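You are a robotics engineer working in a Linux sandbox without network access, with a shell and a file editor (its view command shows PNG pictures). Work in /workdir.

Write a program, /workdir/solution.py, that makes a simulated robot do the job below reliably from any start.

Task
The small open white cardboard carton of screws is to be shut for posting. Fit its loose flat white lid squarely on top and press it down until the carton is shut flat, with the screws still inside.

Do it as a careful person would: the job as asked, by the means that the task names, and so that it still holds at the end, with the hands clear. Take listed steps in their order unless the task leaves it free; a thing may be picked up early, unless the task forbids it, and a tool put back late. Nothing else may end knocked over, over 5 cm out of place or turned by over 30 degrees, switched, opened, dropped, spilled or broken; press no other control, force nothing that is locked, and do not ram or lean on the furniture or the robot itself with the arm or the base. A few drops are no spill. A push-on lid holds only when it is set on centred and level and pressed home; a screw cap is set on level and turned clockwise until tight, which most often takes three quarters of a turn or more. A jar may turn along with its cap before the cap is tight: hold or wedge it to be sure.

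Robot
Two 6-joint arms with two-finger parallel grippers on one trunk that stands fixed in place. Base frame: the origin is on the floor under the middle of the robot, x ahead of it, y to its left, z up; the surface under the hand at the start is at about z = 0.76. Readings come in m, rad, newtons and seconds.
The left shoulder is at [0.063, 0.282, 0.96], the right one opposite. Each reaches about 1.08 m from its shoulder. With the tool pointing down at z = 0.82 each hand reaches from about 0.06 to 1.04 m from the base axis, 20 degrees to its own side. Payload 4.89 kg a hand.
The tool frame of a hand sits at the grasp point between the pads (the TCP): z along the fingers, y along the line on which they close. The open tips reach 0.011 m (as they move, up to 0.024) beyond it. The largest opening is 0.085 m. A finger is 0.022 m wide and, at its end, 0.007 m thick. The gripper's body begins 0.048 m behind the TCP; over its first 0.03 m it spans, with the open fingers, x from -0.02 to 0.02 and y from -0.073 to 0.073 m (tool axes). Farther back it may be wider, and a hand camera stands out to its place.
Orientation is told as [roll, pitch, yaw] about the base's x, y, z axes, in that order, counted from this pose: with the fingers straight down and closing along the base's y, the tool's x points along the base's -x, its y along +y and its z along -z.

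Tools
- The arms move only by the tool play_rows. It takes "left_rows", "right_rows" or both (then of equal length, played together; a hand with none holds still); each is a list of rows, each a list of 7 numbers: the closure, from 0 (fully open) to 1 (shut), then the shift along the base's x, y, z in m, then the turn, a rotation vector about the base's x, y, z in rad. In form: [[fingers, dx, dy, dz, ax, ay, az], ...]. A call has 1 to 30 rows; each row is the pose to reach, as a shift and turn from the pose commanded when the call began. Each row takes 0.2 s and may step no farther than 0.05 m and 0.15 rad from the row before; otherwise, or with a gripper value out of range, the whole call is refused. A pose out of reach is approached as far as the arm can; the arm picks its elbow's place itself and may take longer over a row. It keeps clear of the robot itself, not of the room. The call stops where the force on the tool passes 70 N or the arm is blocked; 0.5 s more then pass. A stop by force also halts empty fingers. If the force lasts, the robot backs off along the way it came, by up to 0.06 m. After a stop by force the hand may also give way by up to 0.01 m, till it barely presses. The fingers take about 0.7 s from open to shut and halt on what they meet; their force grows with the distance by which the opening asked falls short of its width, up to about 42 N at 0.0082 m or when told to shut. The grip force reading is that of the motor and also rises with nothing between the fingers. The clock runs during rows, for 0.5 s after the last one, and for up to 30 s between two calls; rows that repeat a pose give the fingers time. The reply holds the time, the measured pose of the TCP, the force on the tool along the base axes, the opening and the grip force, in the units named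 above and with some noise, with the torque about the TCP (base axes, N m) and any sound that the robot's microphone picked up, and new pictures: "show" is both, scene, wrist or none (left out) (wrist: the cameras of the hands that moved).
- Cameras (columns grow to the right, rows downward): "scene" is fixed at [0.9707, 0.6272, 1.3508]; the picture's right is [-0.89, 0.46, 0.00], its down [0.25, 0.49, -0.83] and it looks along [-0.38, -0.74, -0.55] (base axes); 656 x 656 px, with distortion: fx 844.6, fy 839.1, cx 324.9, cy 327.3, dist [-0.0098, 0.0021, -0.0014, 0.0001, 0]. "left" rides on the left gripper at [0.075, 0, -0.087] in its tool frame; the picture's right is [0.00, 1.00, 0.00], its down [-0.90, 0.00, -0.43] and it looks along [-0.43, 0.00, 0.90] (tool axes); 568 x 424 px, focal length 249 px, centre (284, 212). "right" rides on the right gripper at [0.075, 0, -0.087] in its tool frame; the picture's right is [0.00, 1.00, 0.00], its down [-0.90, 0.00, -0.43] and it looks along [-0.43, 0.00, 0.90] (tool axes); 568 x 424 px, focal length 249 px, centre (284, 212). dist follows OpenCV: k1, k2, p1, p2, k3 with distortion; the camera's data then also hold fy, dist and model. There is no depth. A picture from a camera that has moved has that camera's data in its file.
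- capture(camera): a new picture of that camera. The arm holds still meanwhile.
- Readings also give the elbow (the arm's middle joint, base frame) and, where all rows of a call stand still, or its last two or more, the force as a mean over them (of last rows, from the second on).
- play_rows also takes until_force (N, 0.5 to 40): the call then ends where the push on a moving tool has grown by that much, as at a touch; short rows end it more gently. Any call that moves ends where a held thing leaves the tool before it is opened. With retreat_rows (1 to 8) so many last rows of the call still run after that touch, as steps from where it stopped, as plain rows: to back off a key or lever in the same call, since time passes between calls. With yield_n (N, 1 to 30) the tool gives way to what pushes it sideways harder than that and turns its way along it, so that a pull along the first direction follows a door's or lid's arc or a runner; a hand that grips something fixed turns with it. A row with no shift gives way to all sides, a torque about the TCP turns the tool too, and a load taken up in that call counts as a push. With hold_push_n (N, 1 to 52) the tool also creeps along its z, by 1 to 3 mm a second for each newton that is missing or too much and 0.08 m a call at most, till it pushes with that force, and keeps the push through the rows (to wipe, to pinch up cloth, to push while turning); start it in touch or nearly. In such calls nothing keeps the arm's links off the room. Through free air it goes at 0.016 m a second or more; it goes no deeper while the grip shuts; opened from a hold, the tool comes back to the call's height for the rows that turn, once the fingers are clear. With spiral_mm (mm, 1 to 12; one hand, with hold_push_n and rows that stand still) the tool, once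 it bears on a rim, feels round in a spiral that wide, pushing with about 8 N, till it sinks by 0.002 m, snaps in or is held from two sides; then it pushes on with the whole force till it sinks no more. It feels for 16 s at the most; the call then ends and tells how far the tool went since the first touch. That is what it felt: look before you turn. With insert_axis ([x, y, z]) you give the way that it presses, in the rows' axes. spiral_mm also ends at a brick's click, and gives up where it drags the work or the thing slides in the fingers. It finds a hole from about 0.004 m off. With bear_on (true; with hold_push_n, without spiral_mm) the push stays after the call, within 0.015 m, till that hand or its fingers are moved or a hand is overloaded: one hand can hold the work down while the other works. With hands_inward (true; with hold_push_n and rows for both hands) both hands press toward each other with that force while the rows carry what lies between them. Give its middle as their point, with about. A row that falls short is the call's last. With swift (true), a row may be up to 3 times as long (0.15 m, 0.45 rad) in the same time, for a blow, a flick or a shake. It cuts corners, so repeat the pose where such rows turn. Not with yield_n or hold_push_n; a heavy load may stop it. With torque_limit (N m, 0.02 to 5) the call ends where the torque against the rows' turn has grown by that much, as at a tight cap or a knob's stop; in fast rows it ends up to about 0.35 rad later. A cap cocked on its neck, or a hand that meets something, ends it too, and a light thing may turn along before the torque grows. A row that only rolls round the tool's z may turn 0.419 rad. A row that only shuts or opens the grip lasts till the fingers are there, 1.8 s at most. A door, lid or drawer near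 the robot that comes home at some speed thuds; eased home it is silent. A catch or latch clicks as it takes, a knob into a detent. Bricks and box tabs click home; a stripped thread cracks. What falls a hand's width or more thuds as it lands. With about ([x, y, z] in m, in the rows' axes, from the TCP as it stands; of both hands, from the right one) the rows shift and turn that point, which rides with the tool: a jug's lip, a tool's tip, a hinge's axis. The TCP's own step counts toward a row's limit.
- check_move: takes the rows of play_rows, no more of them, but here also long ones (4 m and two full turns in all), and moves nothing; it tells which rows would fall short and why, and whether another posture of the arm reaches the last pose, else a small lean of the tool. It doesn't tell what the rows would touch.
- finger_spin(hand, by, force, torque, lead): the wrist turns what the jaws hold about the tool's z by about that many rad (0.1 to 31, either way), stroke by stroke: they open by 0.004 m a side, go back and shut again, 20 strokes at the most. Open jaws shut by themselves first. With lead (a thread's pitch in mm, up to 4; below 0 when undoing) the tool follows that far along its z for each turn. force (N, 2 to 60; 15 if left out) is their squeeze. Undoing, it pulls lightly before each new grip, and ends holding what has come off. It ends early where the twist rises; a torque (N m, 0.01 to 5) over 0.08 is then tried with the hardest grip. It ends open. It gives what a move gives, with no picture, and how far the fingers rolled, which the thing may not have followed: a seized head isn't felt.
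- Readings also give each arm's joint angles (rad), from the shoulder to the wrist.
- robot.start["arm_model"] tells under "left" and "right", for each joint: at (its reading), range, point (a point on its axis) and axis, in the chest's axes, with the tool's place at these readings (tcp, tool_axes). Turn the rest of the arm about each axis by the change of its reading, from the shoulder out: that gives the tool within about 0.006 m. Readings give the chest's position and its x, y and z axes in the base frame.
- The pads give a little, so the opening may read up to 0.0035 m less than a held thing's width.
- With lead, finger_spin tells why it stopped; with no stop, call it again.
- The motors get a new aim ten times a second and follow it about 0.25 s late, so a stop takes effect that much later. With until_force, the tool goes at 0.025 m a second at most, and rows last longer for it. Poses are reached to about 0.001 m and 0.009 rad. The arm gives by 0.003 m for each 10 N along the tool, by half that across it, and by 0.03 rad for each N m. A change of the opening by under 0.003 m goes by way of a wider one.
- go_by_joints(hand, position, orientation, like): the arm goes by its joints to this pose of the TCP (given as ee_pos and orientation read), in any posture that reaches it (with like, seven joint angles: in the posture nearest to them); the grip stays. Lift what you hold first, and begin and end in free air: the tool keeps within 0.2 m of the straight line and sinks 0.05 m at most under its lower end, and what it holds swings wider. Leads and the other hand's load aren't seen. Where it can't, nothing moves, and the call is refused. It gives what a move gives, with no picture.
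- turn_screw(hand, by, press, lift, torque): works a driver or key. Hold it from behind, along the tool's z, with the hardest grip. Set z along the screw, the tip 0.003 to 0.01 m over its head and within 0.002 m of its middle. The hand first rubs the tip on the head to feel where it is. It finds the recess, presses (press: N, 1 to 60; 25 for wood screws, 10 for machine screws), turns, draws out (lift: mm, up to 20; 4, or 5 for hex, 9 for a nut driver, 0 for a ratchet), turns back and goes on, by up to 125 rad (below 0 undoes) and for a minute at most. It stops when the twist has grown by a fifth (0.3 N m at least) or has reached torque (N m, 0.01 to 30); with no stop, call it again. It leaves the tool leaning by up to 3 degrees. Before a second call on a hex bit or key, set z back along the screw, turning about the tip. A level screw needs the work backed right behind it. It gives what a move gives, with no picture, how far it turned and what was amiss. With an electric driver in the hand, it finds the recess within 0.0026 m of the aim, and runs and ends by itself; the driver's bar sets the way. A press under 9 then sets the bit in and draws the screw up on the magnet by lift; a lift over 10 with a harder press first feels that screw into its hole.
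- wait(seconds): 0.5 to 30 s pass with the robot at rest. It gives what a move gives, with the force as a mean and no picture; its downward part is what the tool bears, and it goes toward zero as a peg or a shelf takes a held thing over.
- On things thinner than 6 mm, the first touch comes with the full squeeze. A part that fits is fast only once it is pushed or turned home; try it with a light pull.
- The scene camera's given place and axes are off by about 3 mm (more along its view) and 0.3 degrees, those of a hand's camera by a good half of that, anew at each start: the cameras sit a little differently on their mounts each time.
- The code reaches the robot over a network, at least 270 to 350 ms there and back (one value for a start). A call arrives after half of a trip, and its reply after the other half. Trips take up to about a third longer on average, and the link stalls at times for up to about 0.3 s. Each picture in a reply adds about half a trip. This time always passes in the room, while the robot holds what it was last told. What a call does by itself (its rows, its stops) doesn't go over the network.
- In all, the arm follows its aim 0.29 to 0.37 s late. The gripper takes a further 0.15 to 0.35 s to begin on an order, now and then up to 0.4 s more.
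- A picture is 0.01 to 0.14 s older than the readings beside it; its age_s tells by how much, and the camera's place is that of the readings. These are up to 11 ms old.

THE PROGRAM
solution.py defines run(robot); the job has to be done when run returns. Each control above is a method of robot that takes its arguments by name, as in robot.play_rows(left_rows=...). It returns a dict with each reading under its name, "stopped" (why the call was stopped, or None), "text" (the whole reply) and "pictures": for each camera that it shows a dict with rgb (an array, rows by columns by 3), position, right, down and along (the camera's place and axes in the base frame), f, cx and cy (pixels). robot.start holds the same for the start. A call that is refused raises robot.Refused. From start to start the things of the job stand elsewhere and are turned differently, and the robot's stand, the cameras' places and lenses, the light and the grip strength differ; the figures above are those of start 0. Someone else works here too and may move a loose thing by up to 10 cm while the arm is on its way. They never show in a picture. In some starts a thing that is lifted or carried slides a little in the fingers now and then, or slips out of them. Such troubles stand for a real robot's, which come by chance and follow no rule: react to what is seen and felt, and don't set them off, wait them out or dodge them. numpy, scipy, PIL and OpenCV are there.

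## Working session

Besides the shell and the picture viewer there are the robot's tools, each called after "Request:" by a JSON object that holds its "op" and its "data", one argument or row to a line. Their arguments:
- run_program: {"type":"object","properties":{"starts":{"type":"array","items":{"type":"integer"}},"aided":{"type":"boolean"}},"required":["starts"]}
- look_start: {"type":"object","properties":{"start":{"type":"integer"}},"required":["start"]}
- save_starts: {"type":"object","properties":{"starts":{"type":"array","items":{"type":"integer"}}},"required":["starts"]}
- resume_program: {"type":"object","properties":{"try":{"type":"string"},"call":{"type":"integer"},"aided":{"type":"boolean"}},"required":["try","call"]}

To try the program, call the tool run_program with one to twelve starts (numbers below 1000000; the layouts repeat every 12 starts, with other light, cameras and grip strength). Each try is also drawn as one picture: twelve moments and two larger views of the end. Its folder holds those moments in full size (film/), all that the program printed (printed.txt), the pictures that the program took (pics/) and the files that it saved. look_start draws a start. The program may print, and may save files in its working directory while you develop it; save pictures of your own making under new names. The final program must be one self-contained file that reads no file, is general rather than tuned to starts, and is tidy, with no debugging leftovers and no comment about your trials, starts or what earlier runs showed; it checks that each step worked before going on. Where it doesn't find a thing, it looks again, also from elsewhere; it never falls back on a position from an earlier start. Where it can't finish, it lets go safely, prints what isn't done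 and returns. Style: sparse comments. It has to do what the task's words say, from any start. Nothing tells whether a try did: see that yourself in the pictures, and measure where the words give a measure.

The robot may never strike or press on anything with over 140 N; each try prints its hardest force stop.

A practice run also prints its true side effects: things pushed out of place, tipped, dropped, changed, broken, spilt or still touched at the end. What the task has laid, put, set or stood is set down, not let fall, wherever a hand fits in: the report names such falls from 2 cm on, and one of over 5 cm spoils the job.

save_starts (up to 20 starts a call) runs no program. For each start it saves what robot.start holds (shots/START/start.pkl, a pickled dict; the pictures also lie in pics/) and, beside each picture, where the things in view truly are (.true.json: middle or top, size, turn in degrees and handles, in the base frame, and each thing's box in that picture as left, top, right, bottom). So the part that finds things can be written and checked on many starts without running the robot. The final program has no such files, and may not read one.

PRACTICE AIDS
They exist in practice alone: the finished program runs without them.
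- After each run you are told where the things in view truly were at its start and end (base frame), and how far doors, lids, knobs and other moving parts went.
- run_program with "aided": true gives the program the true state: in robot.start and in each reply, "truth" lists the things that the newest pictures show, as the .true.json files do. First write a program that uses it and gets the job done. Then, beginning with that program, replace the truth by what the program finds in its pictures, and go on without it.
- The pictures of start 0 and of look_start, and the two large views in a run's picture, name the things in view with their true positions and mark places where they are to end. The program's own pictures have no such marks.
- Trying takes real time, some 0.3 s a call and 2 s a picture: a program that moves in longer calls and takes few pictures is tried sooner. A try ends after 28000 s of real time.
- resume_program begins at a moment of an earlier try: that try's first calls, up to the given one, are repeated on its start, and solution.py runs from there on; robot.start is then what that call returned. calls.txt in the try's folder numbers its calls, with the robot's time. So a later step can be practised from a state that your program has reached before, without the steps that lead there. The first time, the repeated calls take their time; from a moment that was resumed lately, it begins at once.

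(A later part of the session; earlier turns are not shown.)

View /tmp/m0.png

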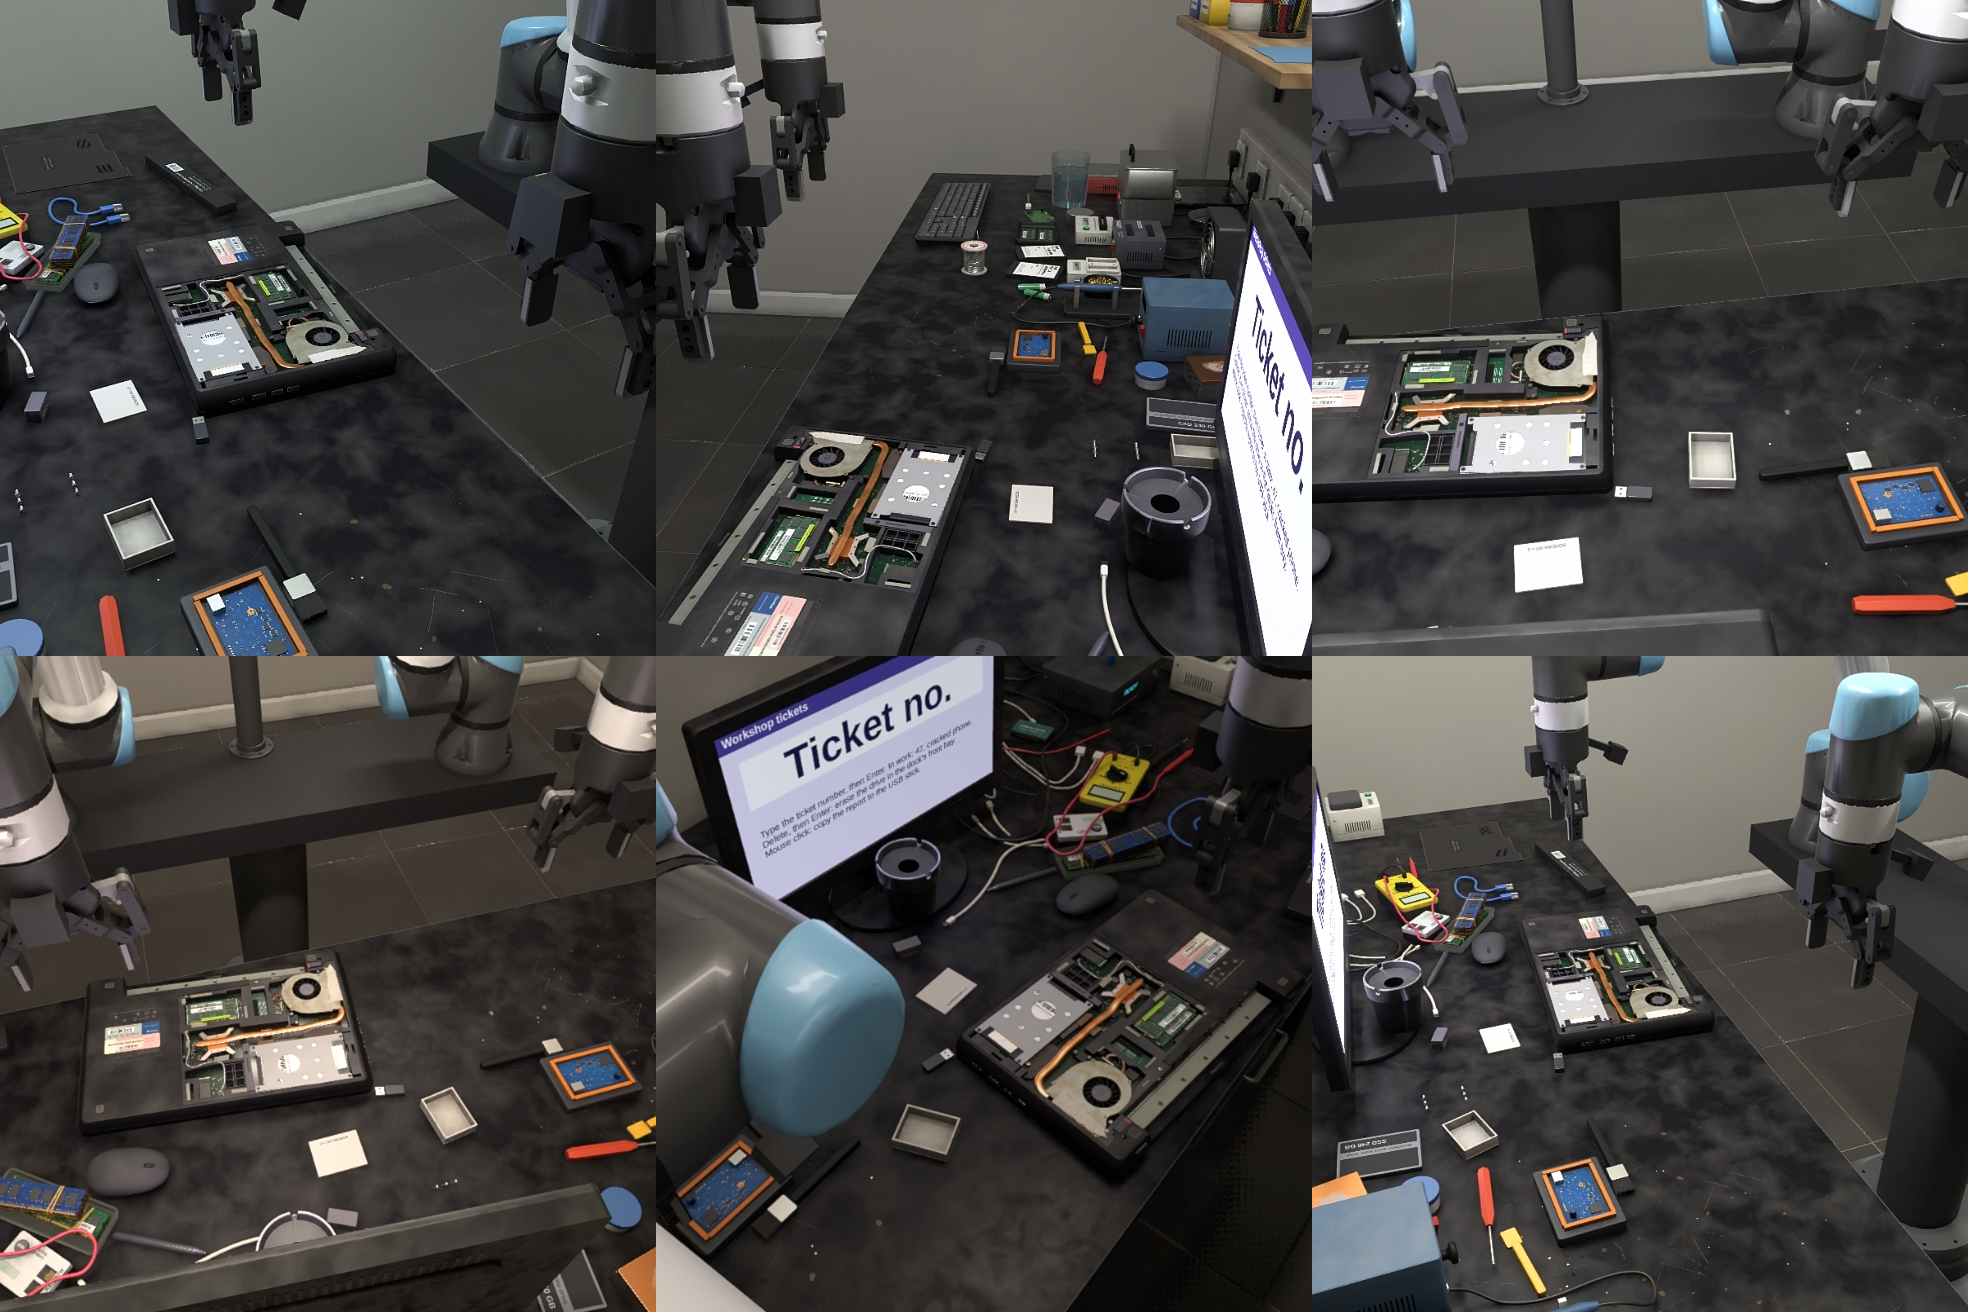

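View /tmp/m1.png

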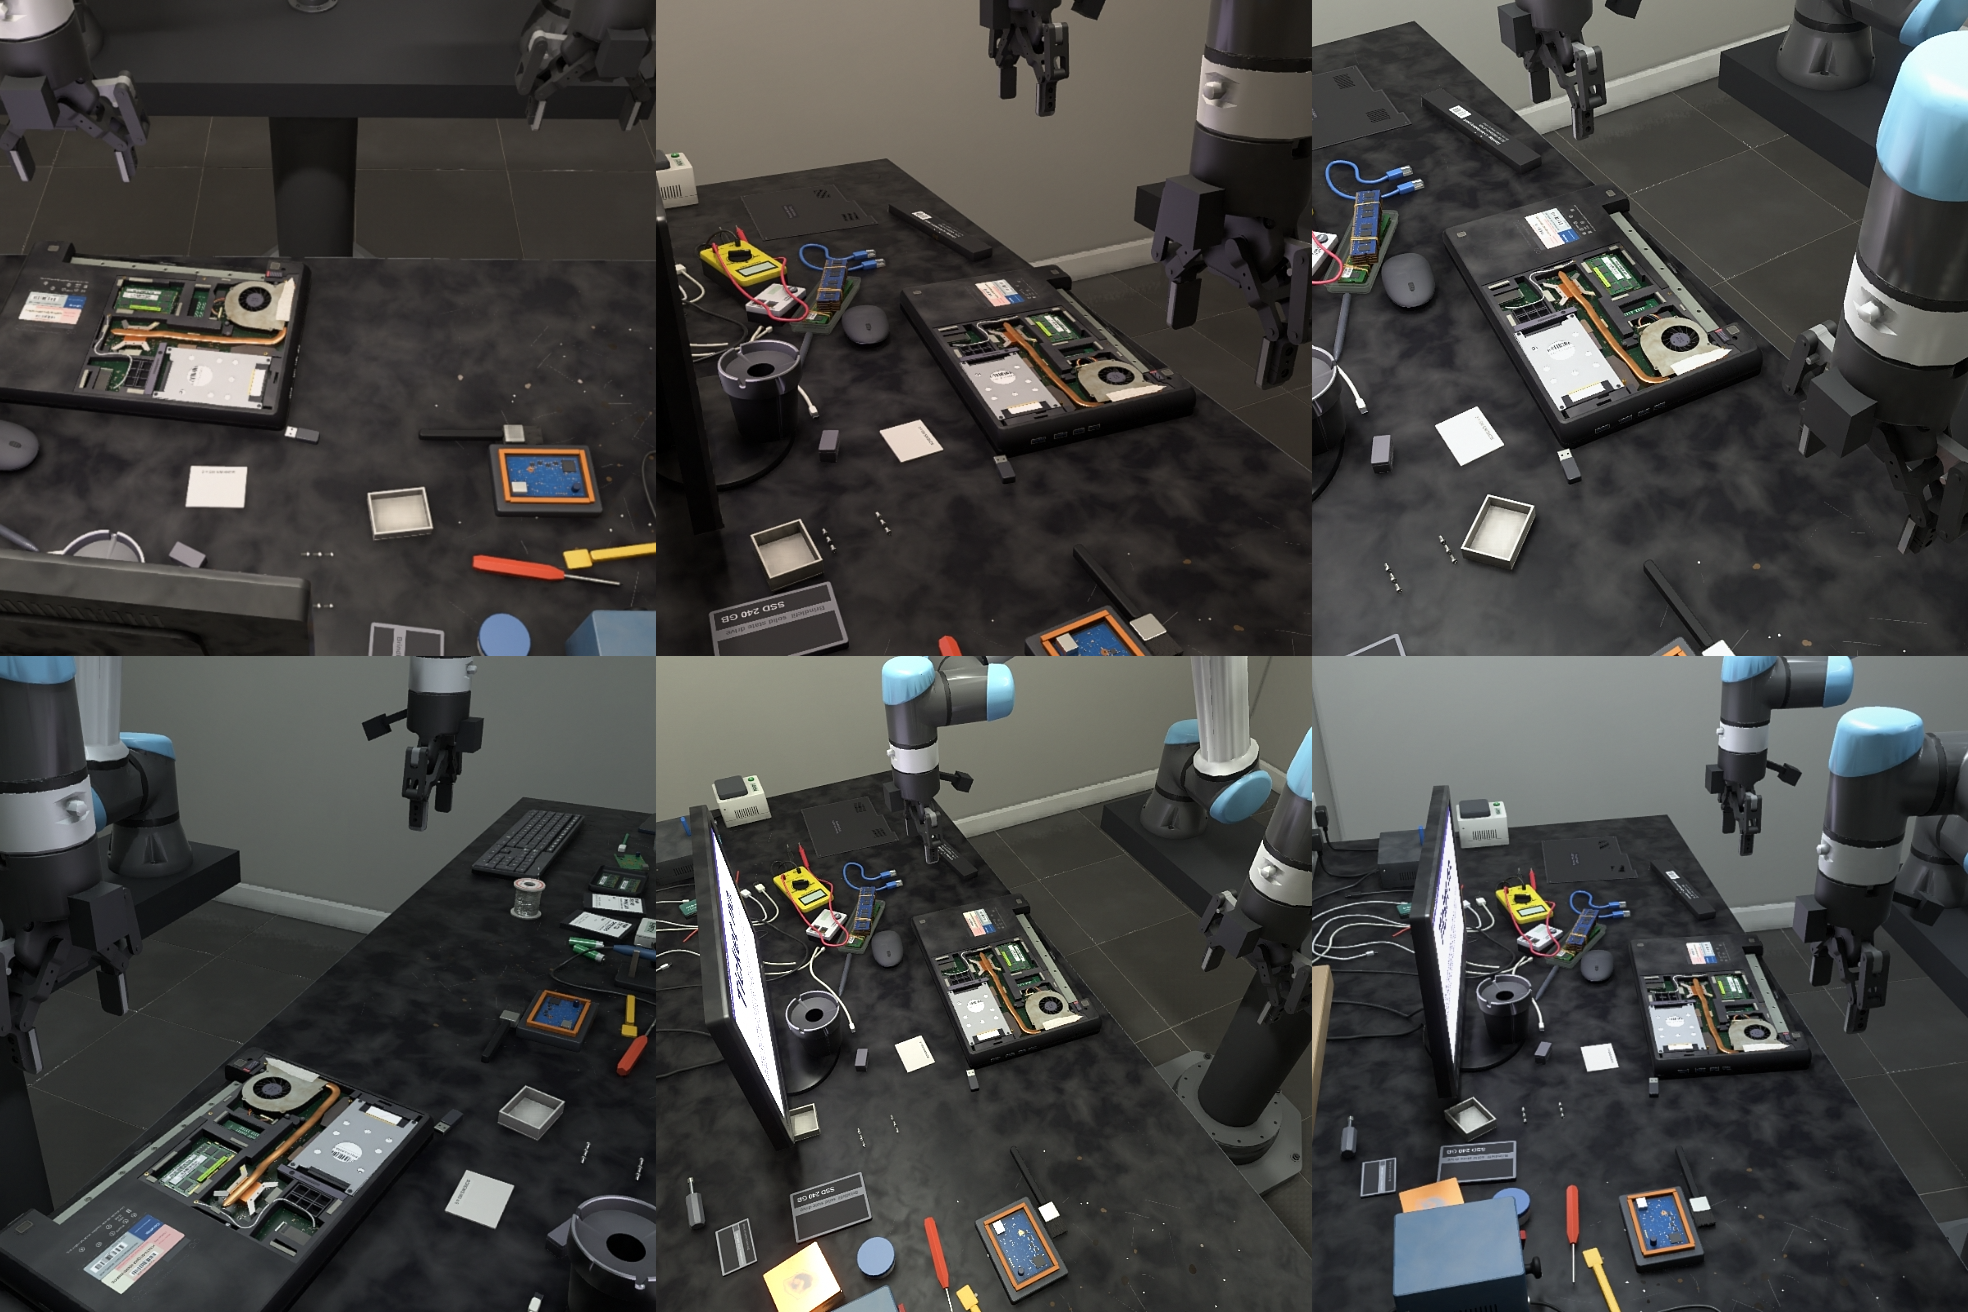

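Request:
{"op": "look_start", "data": {
  "start": 10
}}

```text
t: 0.0
left_ee_pos: [0.5235, 0.2002, 1.051]
left_orientation: [0.0, 0.0, 0.0]
left_force: [-0.6, 1.0, -0.2]
left_wrist_torque: [0.01, 0.03, 0.01]
left_width: 0.0852
left_grasp_force: 0.0
left_joint angles: [0.178, 0.033, 0.0, 1.775, 1.806, 1.571, 0.178]
left_elbow: [0.0699, 0.4117, 1.3861]
right_ee_pos: [0.6966, -0.3683, 0.9546]
right_orientation: [0.0, 0.0, 0.0]
right_force: [-0.3, -0.2, 0.5]
right_wrist_torque: [0.0, 0.01, 0.0]
right_width: 0.0853
right_grasp_force: 0.1
right_joint angles: [-0.131, 0.398, 0.0, 1.581, 1.979, 1.571, -0.129]
right_elbow: [0.225, -0.4343, 1.3513]
chest position: [-0.0, -0.0, 0.96]
chest axes: [[1.0, -0.0002, 0.0], [0.0002, 1.0, 0.0], [0.0, 0.0, 1.0]]
pictures: runs/002_start10/pics/000_scene.png, runs/002_start10/pics/000_right.png, runs/002_start10/pics/000_left.png
```

```bash
cd /workdir; python3 -c "
import json,pickle
seen={}
for i in range(20):
    off=None
    for c in ['scene','left','right']:
        d=json.load(open(f'shots/{i}/pics/000_{c}.true.json'))
        for t in d['things']:
            if t['name']=='laptop': off=[round(t['centre'][0]-0.633,3),round(t['centre'][1]+0.234,3)]
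    print(i,off)
    for c in ['scene','left','right']:
        d=json.load(open(f'shots/{i}/pics/000_{c}.true.json'))
        for t in d['things']:
            t=dict(t); t['centre']=[round(t['centre'][0]-off[0],3),round(t['centre'][1]-off[1],3),t['centre'][2]] if 'centre' in t else None
            seen.setdefault(t['name'],t)
for n,t in seen.items(): print({k:v for k,v in t.items() if k in('name','centre','size','yaw','top')})
"
python3 -c "
from PIL import Image
im=Image.new('RGB',(568*3,424*4))
for j,i in enumerate([1,10,11,13,7,5]):
    for k,c in enumerate(['left','right']):
        im.paste(Image.open(f'shots/{i}/pics/000_{c}.png'),(568*(j%3),424*(2*(j//3)+k)))
im.save('/tmp/m2.png')
"
```

```text
0 [0.0, 0.0]
1 [0.0, 0.05]
2 [-0.05, 0.05]
3 [-0.05, 0.05]
4 [-0.05, 0.05]
5 [0.0, 0.1]
6 [0.0, 0.05]
7 [-0.05, 0.05]
8 [0.0, 0.05]
9 [0.0, 0.05]
10 [0.0, 0.05]
11 [-0.05, 0.05]
12 [0.0, 0.0]
13 [0.0, 0.05]
14 [-0.05, 0.05]
15 [-0.05, 0.05]
16 [-0.05, 0.05]
17 [0.0, 0.1]
18 [0.0, 0.05]
19 [-0.05, 0.05]
{'name': 'small screw carton', 'centre': [0.877, 0.076, 0.768], 'size': [0.06, 0.046, 0.016], 'yaw': -89.0}
{'name': 'memory module', 'centre': [0.604, -0.241, 0.786], 'size': [0.068, 0.03, 0.003], 'yaw': -96.0}
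{'name': 'laptop', 'centre': [0.633, -0.234, 0.78], 'size': [0.376, 0.238, 0.022], 'yaw': -96.0}
{'name': 'laptop lid', 'centre': [0.634, -0.234, 0.764]}
{'name': 'drive caddy', 'centre': [0.717, -0.144, 0.785], 'size': [0.123, 0.071, 0.011], 'yaw': -96.0}
{'name': 'laptop fan wheel', 'centre': [0.599, -0.105, 0.785]}
{'name': 'mouse main button', 'centre': [0.792, -0.349, 0.779]}
{'name': 'battery lock slider', 'centre': [0.559, -0.081, 0.791]}
{'name': 'mouse wheel', 'centre': [0.804, -0.353, 0.776]}
{'name': 'mouse menu button', 'centre': [0.817, -0.354, 0.779]}
{'name': 'computer mouse', 'centre': [0.799, -0.378, 0.774], 'size': [0.095, 0.058, 0.028], 'yaw': -102.0}
{'name': 'dust brush', 'centre': [0.774, 0.158, 0.765], 'size': [0.137, 0.022, 0.01], 'yaw': 90.0}
{'name': 'blue power board', 'centre': [0.83, 0.22, 0.779], 'size': [0.076, 0.046, 0.011], 'yaw': -90.0}
{'name': 'board holder', 'centre': [0.83, 0.22, 0.77], 'size': [0.11, 0.08, 0.02], 'yaw': -90.0}
{'name': 'screw carton lid', 'centre': [0.84, -0.13, 0.761], 'size': [0.062, 0.048, 0.002], 'yaw': -90.0}
{'name': 'blue memory bundle', 'centre': [0.806, -0.489, 0.785], 'size': [0.134, 0.032, 0.019], 'yaw': -114.0}
{'name': 'green memory bundle', 'centre': [0.82, -0.465, 0.77], 'size': [0.134, 0.032, 0.012], 'yaw': -126.0}
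{'name': 'card reader', 'centre': [0.776, -0.04, 0.764], 'size': [0.038, 0.014, 0.008], 'yaw': 77.0}
{'name': 'iron cord', 'centre': [0.87, 0.345, 0.771]}
{'name': 'cross screwdriver', 'centre': [0.933, 0.21, 0.768], 'size': [0.144, 0.018, 0.016], 'yaw': 82.0}
{'name': 'clear memory tray', 'centre': [0.822, -0.467, 0.768], 'size': [0.146, 0.052, 0.016], 'yaw': -126.0}
{'name': 'cable test key', 'centre': [0.862, -0.494, 0.785]}
{'name': 'paste spreader', 'centre': [0.91, 0.28, 0.764], 'size': [0.1, 0.018, 0.008], 'yaw': -82.0}
{'name': 'rechargeable cell', 'centre': [0.828, 0.431, 0.767], 'size': [0.014, 0.05, 0.014], 'yaw': -113.0}
{'name': 'soldering iron', 'centre': [0.956, 0.39, 0.803], 'size': [0.015, 0.178, 0.015], 'yaw': -90.0}
{'name': 'stylus', 'centre': [0.892, -0.352, 0.764], 'size': [0.11, 0.009, 0.008], 'yaw': -116.0}
{'name': 'ashtray collar', 'centre': [0.97, -0.211, 0.847], 'size': [0.083, 0.083, 0.013], 'yaw': -102.0}
{'name': 'soldering station switch', 'centre': [0.993, 0.234, 0.801]}
{'name': 'iron heat dial', 'centre': [0.983, 0.274, 0.8]}
{'name': 'first network plug', 'centre': [0.717, -0.57, 0.765], 'size': [0.013, 0.009, 0.034], 'yaw': -90.0}
{'name': 'second network plug', 'centre': [0.717, -0.61, 0.765], 'size': [0.013, 0.009, 0.034], 'yaw': -90.0}
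{'name': 'cable tester', 'centre': [0.886, -0.487, 0.772], 'size': [0.072, 0.052, 0.024], 'yaw': -136.0}
{'name': 'first network plug latch', 'centre': [0.709, -0.57, 0.77]}
{'name': 'solder reel', 'centre': [0.7, 0.563, 0.793], 'size': [0.078, 0.051, 0.066], 'yaw': -90.0}
```

View /tmp/m2.png

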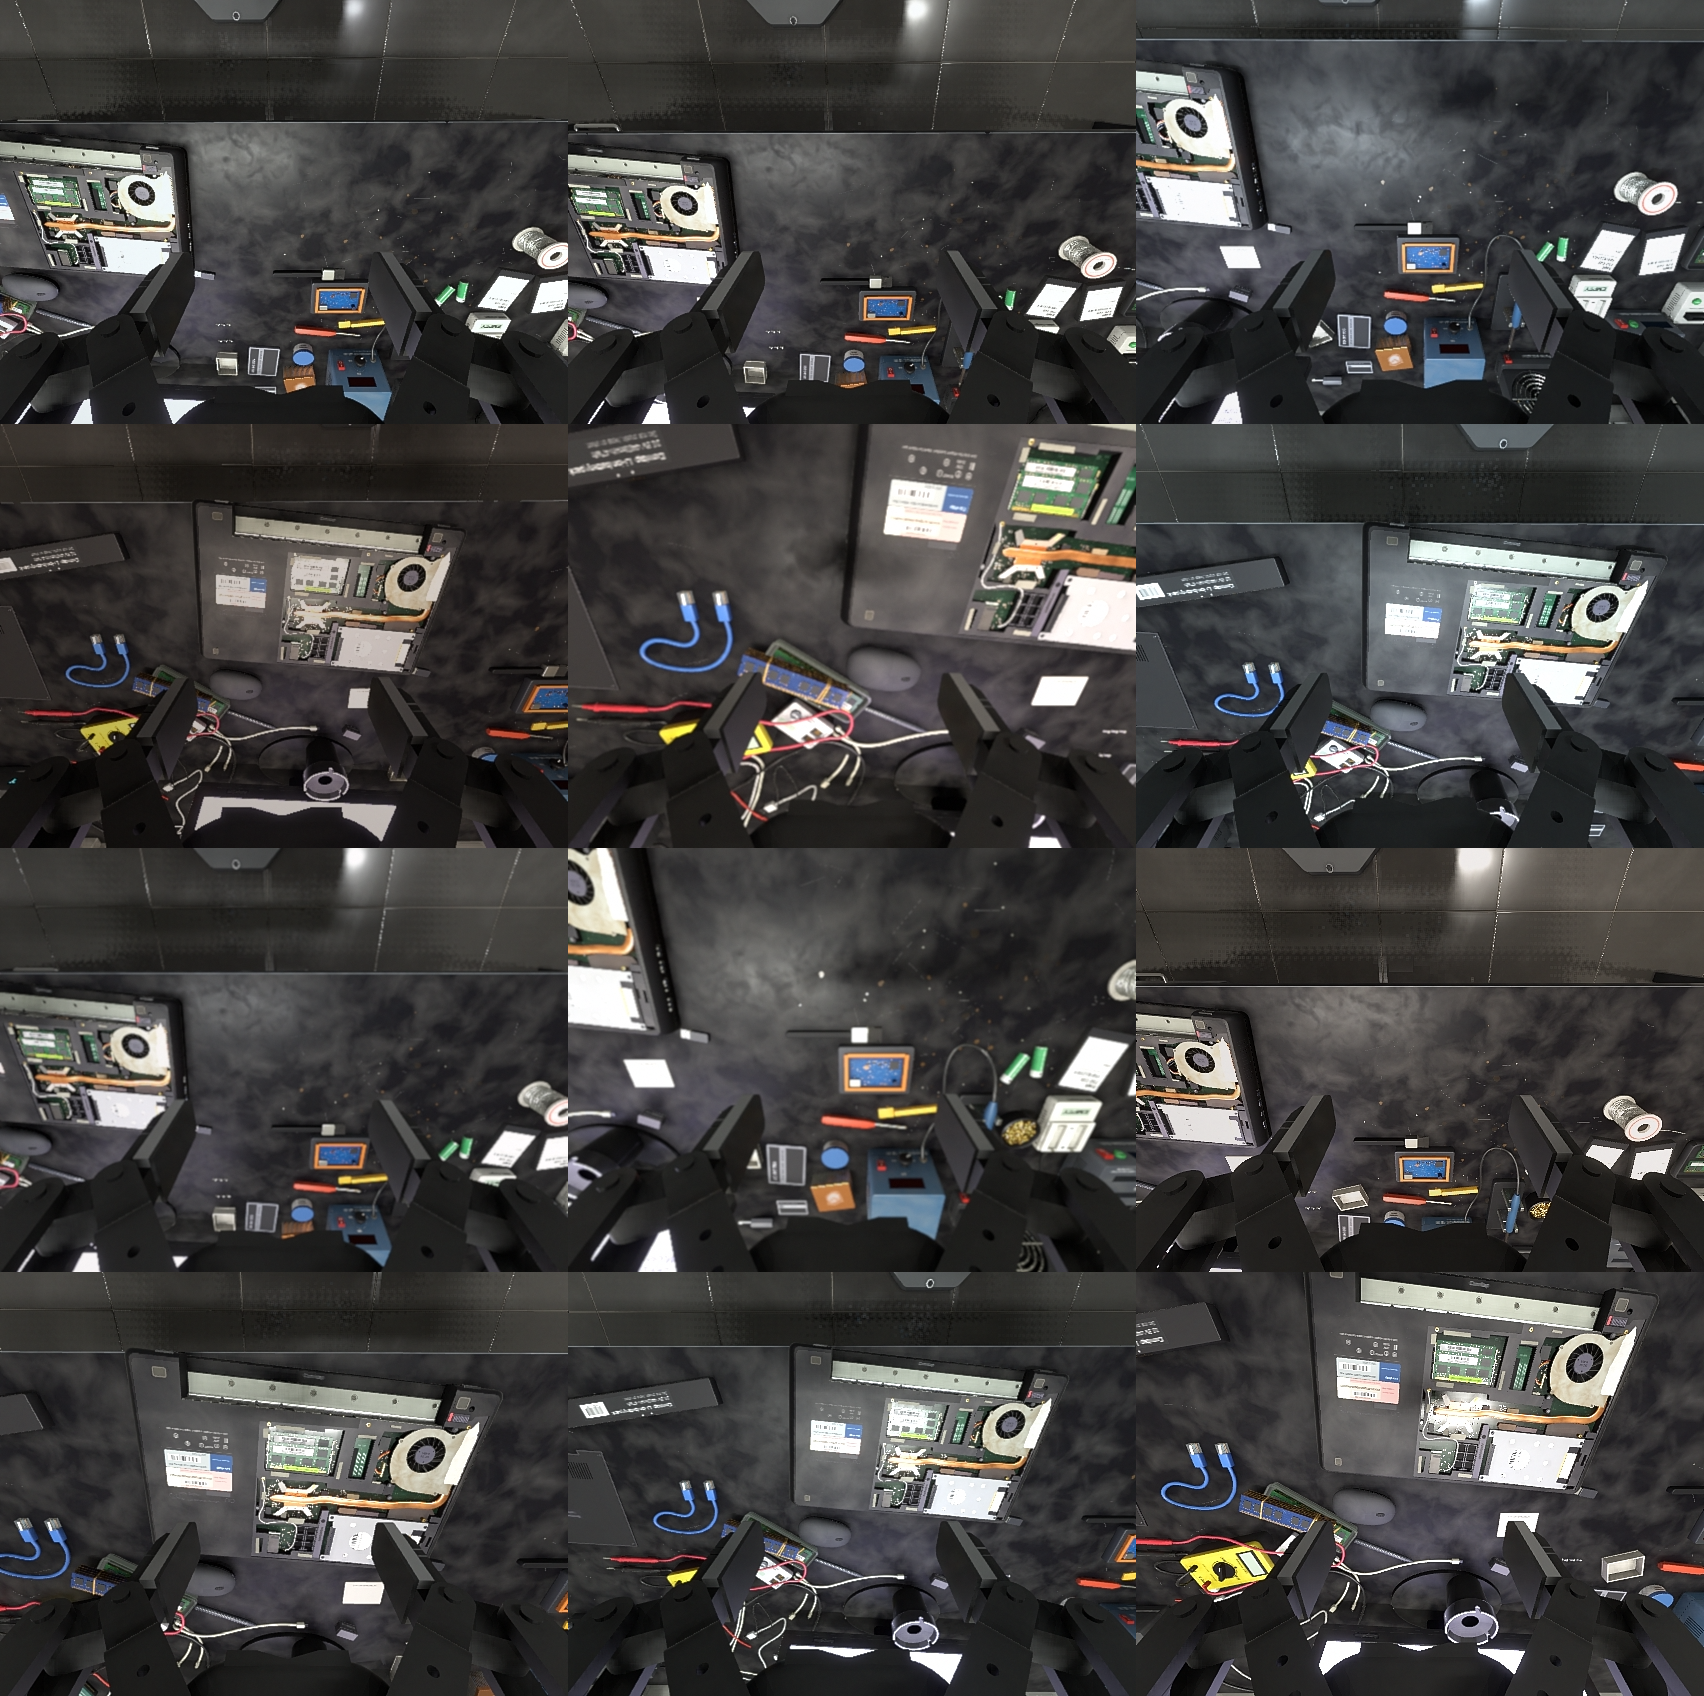

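View /workdir/runs/002_start10/pics/000_scene.png

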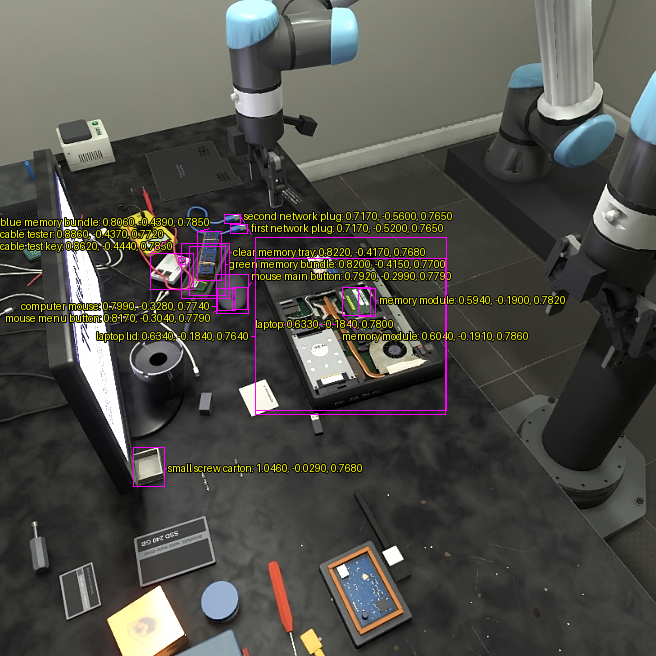

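```bash
cd /workdir; python3 -c "
from PIL import Image
im=Image.new('RGB',(656*3,656*3))
for j,i in enumerate(range(12,20)):
    im.paste(Image.open(f'shots/{i}/pics/000_scene.png'),(656*(j%3),656*(j//3)))
im.save('/tmp/m0.png')
"
```

```text
(no output)
```

View /tmp/m0.png

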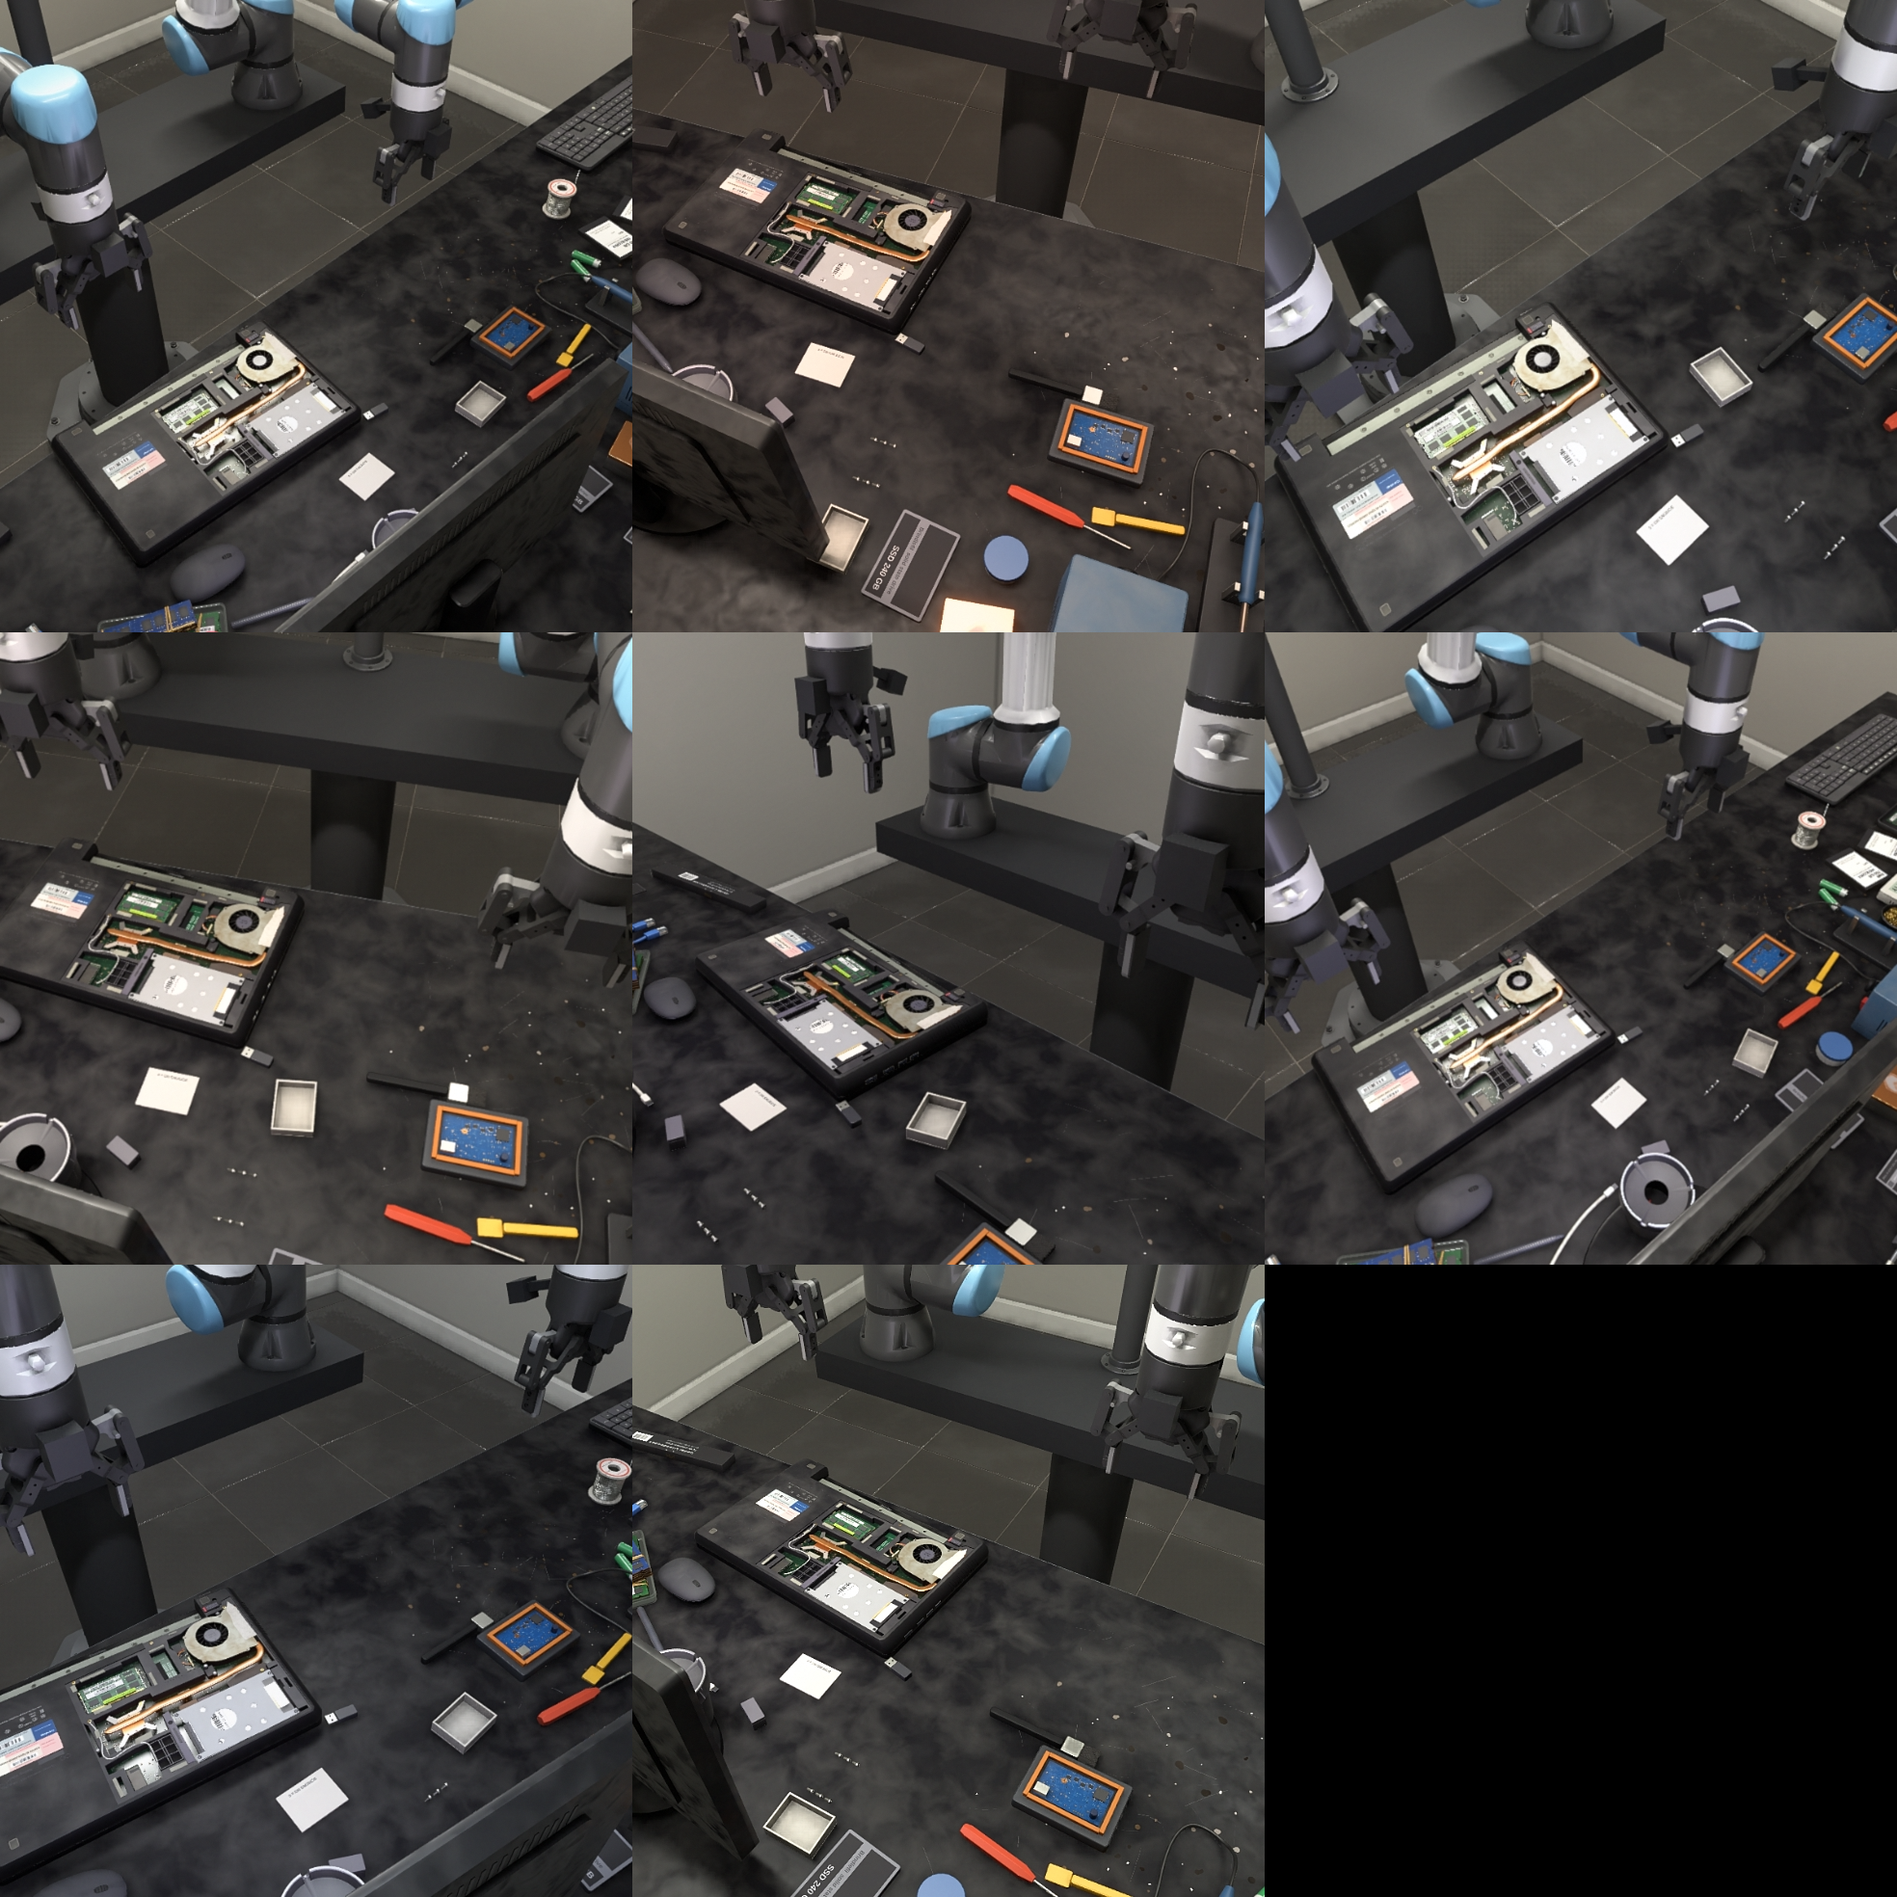

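```bash
cd /workdir; mkdir -p dev; cat > dev/common.py <<'EOF'
import numpy as np, pickle, json, cv2
OFF={0:(0,0),1:(0,.05),2:(-.05,.05),3:(-.05,.05),4:(-.05,.05),5:(0,.1),6:(0,.05),7:(-.05,.05),8:(0,.05),9:(0,.05),10:(0,.05),11:(-.05,.05)}
def load(i): return pickle.load(open(f'/workdir/shots/{i}/start.pkl','rb'))
def ray(p,u,v):
    x=(u-p['cx'])/p['f']; y=(v-p['cy'])/p.get('fy',p['f'])
    d=np.array(p['right'])*x+np.array(p['down'])*y+np.array(p['along'])
    return np.array(p['position'],float), d/np.linalg.norm(d)
def tri(rays):
    A=np.zeros((3,3));b=np.zeros(3)
    for o,d in rays:
        M=np.eye(3)-np.outer(d,d);A+=M;b+=M@o
    x=np.linalg.solve(A,b)
    return x,[np.linalg.norm(np.cross(x-o,d)) for o,d in rays]
EOF
python3 -c "
from PIL import Image
im=Image.new('RGB',(1500,900))
im.paste(Image.open('shots/10/pics/000_scene.png').crop((0,100,200,550)).resize((400,900),Image.LANCZOS),(0,0))
im.paste(Image.open('shots/11/pics/000_scene.png').crop((50,100,250,550)).resize((400,900),Image.LANCZOS),(400,0))
im.paste(Image.open('shots/4/pics/000_scene.png').crop((0,0,350,450)).resize((700,900),Image.LANCZOS),(800,0))
im=im.point(lambda v:255*(v/255)**0.6)
im.save('/tmp/a.png')"
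```

```text
(no output)
```

View /tmp/a.png

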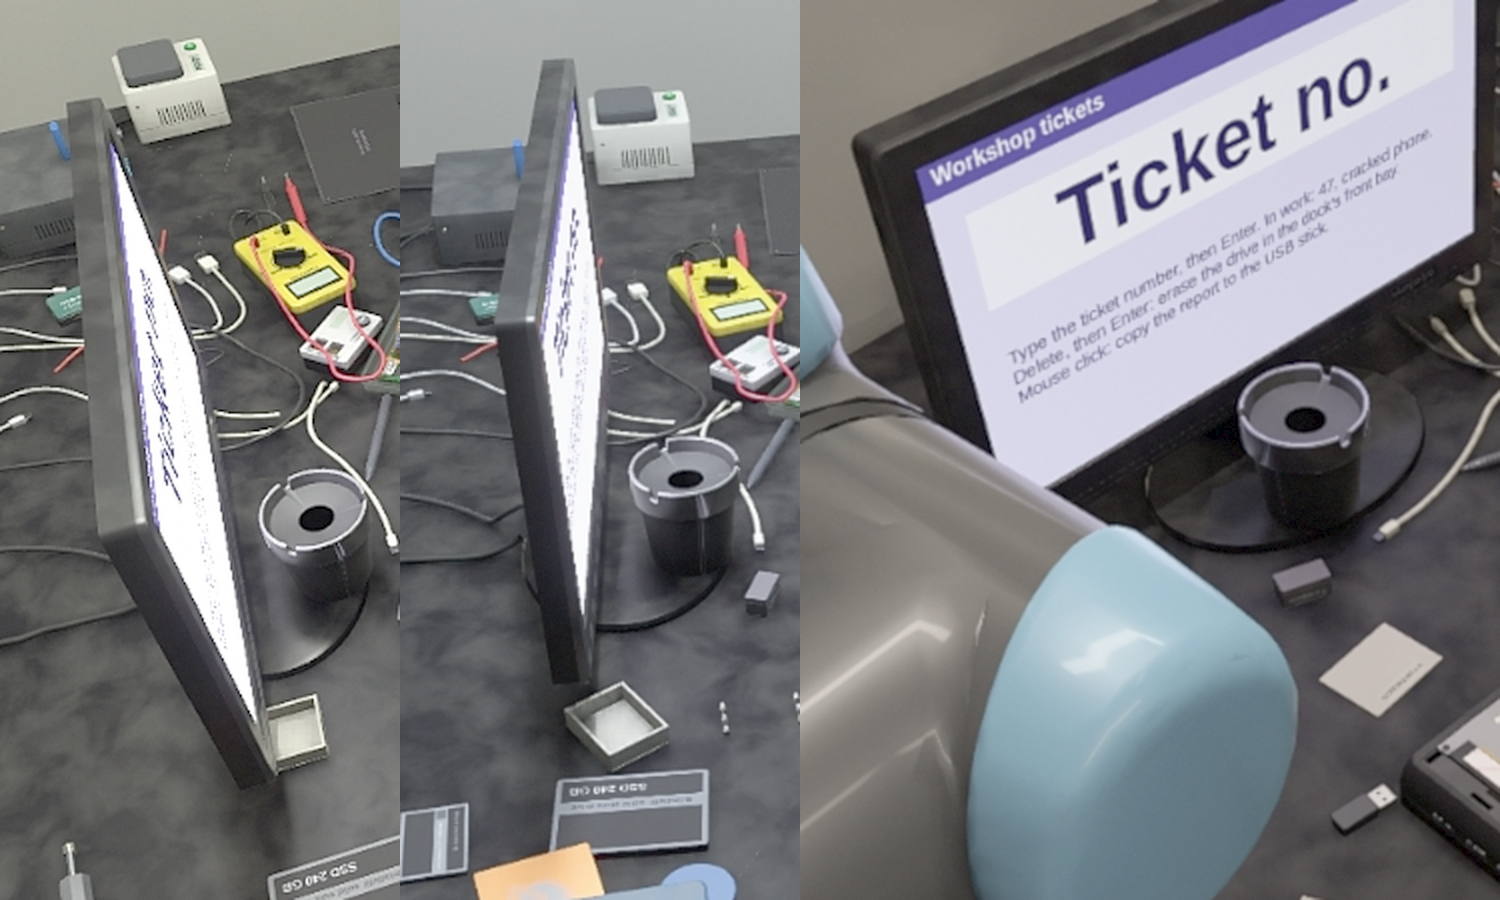

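```bash
cd /workdir/dev; cat > tri.py <<'EOF'
from common import *
def R(i,u,v):
    o,d=ray(load(i)['pictures']['scene'],u,v); o[:2]-=OFF[i%12]; return o,d
a=lambda u,v:R(10,u/2,100+v/2); b=lambda u,v:R(11,50+(u-400)/2,100+v/2); c=lambda u,v:R(4,(u-800)/2,v/2)
print('top near front',tri([a(146,522),b(535,320),c(878,150)]))
print('top near back',tri([a(100,534),b(497,322),c(853,135)]))
print('bot near front',tri([a(276,778),b(591,682)]))
print('bot near back',tri([a(240,789),b(555,684)]))
print('top far front',tri([a(101,98),b(574,59)]))
print('screen bot far',tri([a(196,350),b(606,338),c(1474,232)]))
print('screen top near',tri([a(150,505),b(541,333),c(917,170)]))
print('usb adapter',tri([b(763,580),c(1302,572)]))
EOF
python3 tri.py
```

```text
top near front (array([ 1.04925158, -0.01815308,  1.09187278]), [np.float64(0.003179108980178629), np.float64(0.002489674241699124), np.float64(0.005084657684282038)])
top near back (array([ 1.07099369, -0.01999563,  1.09177158]), [np.float64(0.0031326495143059662), np.float64(0.002430505288173274), np.float64(0.004580119535426412)])
bot near front (array([ 1.04723549, -0.01144059,  0.81990776]), [np.float64(0.0012305779347562369), np.float64(0.0012305779347563826)])
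bot near back (array([ 1.07057562, -0.01312184,  0.82114978]), [np.float64(0.0013791235287967682), np.float64(0.0013791235287967433)])
top far front (array([ 1.00887506, -0.44478907,  1.09300232]), [np.float64(0.000521847529616618), np.float64(0.0005218475296161734)])
screen bot far (array([ 1.01093511, -0.43784973,  0.84923157]), [np.float64(0.0014809817367546251), np.float64(0.003304058762181687), np.float64(0.004769764512972006)])
screen top near (array([ 1.04777745, -0.03803413,  1.07507449]), [np.float64(0.0023718137972360254), np.float64(0.0046602295275366135), np.float64(0.0026000213477871863)])
usb adapter (array([ 0.91806907, -0.14770322,  0.78714047]), [np.float64(0.003835278162523128), np.float64(0.003835278162522947)])
```

```bash
cd /workdir; cat > dev/base.py <<'EOF'
import pickle
import numpy as np
from scipy.spatial.transform import Rotation as Rot
DOWN = np.diag([-1.0, 1.0, -1.0])
LOG=[]
class Arm:
    def __init__(s, robot, side):
        s.robot, s.side, s.r, s.c = robot, side, robot.start, 0.0
    @property
    def p(s): return np.array(s.r[s.side+'_ee_pos'])
    @property
    def R(s): return Rot.from_euler('xyz', s.r[s.side+'_orientation'])
    def say(s, tag):
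        r=s.r; k=s.side
        print(tag, 't',r['t'], r[k+'_ee_pos'], r[k+'_orientation'], 'F',r[k+'_force'], 'T',r[k+'_wrist_torque'],'w',r[k+'_width'], 'g',r[k+'_grasp_force'], r['stopped'], {a:b for a,b in r.items() if a not in ('t','text','stopped','pictures','truth','arm_model') and not a.startswith(('left_','right_','chest'))})
        for t in r.get('truth') or []:
            if 'carton' in t['name']: print('     ',{a:b for a,b in t.items() if a not in('box','size')})
    def play(s, rows, **kw):
        s.r = s.robot.play_rows(**{s.side+'_rows': [[float(x) for x in r] for r in rows]}, **kw)
        LOG.append(s.r)
        return s.r
    def go(s, p, R=None, c=None, step=0.04, settle=1, **kw):
        if c is not None: s.c=c
        d = np.array(p)-s.p
        w = (R*s.R.inv()).as_rotvec() if R is not None else np.zeros(3)
        n = int(max(1, np.ceil(np.linalg.norm(d)/step), np.ceil(np.linalg.norm(w)/0.13)))
        rows=[[s.c,*(d*k/n),*(w*k/n)] for k in list(range(1,n+1))+[n]*settle]
        return s.play(rows, **kw)
    def grip(s, w, n=3, **kw):
        s.c=1-w/0.085
        return s.play([[s.c,0,0,0,0,0,0]]*n, **kw)
def Z(deg): return Rot.from_euler('z',deg,degrees=True)
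def dump(): pickle.dump(LOG,open('log.pkl','wb'))
EOF
cat dev/base.py > solution.py; cat >> solution.py <<'EOF'
def run(robot):
    a=Arm(robot,'right')
    print(type(robot.start.get('truth')), str(robot.start.get('truth'))[:300])
    a.go([0.66,0.10,0.86],Z(0),show='wrist'); a.say('free')
    for w in (0.085,0.07,0.062,0.056,0.048,0.0):
        a.go([0.66,0.10,0.79],Z(0)); a.grip(w); a.say('w %.3f'%w)
        a.go([0.66,0.10,0.765],Z(0),step=0.002,until_force=4,settle=0); a.say('  touch')
        a.r=robot.wait(seconds=0.5); a.say('  rest')
    print(a.r['text'])
    a.go([0.66,0.10,0.85],Z(0)); a.grip(0.085)
    a.go([0.782,0.068,0.85],Z(8),show='wrist'); a.say('over carton')
    a.go([0.782,0.068,0.805],Z(8),show='wrist'); a.say('over carton')
    a.go([0.782,0.068,0.85],Z(8))
    a.go([0.79,-0.08,0.85],Z(0),show='wrist'); a.say('over lid')
    a.go([0.79,-0.08,0.85],Z(90),show='both'); a.say('over lid')
    a.grip(0.056)
    a.go([0.79,-0.08,0.79],Z(90),show='wrist'); a.say('low')
    a.go([0.79,-0.08,0.77],Z(90),step=0.002,until_force=3,settle=0,show='wrist'); a.say('touch')
    a.grip(0.044,show='both'); a.say('gripped')
    a.go([0.79,-0.08,0.81],Z(90),step=0.01,show='both'); a.say('lifted')
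    a.go([0.782,0.068,0.81],Z(8),step=0.02,show='both'); a.say('carried')
    a.go([0.782,0.068,0.802],Z(8),step=0.02); a.say('low')
    a.go([0.782,0.068,0.79],Z(8),step=0.001,until_force=3,settle=0,show='both'); a.say('set')
    a.grip(0.06,show='both'); a.say('released')
    a.go([0.782,0.068,0.83],Z(8),show='both'); a.say('up')
    a.grip(0.0)
    a.go([0.782,0.068,0.808],Z(8)); a.say('low')
    a.go([0.782,0.068,0.79],Z(8),step=0.002,until_force=3,settle=0,show='both'); a.say('touch')
    for f in (5,10,15,20,30,40):
        a.play([[1,0,0,0,0,0,0]]*6,hold_push_n=f); a.say('push %d'%f)
    print(a.r['text'])
    a.go([0.782,0.068,0.85],Z(8)); a.grip(0.085,show='both'); a.say('end')
    dump()
EOF
```

```text
(no output)
```

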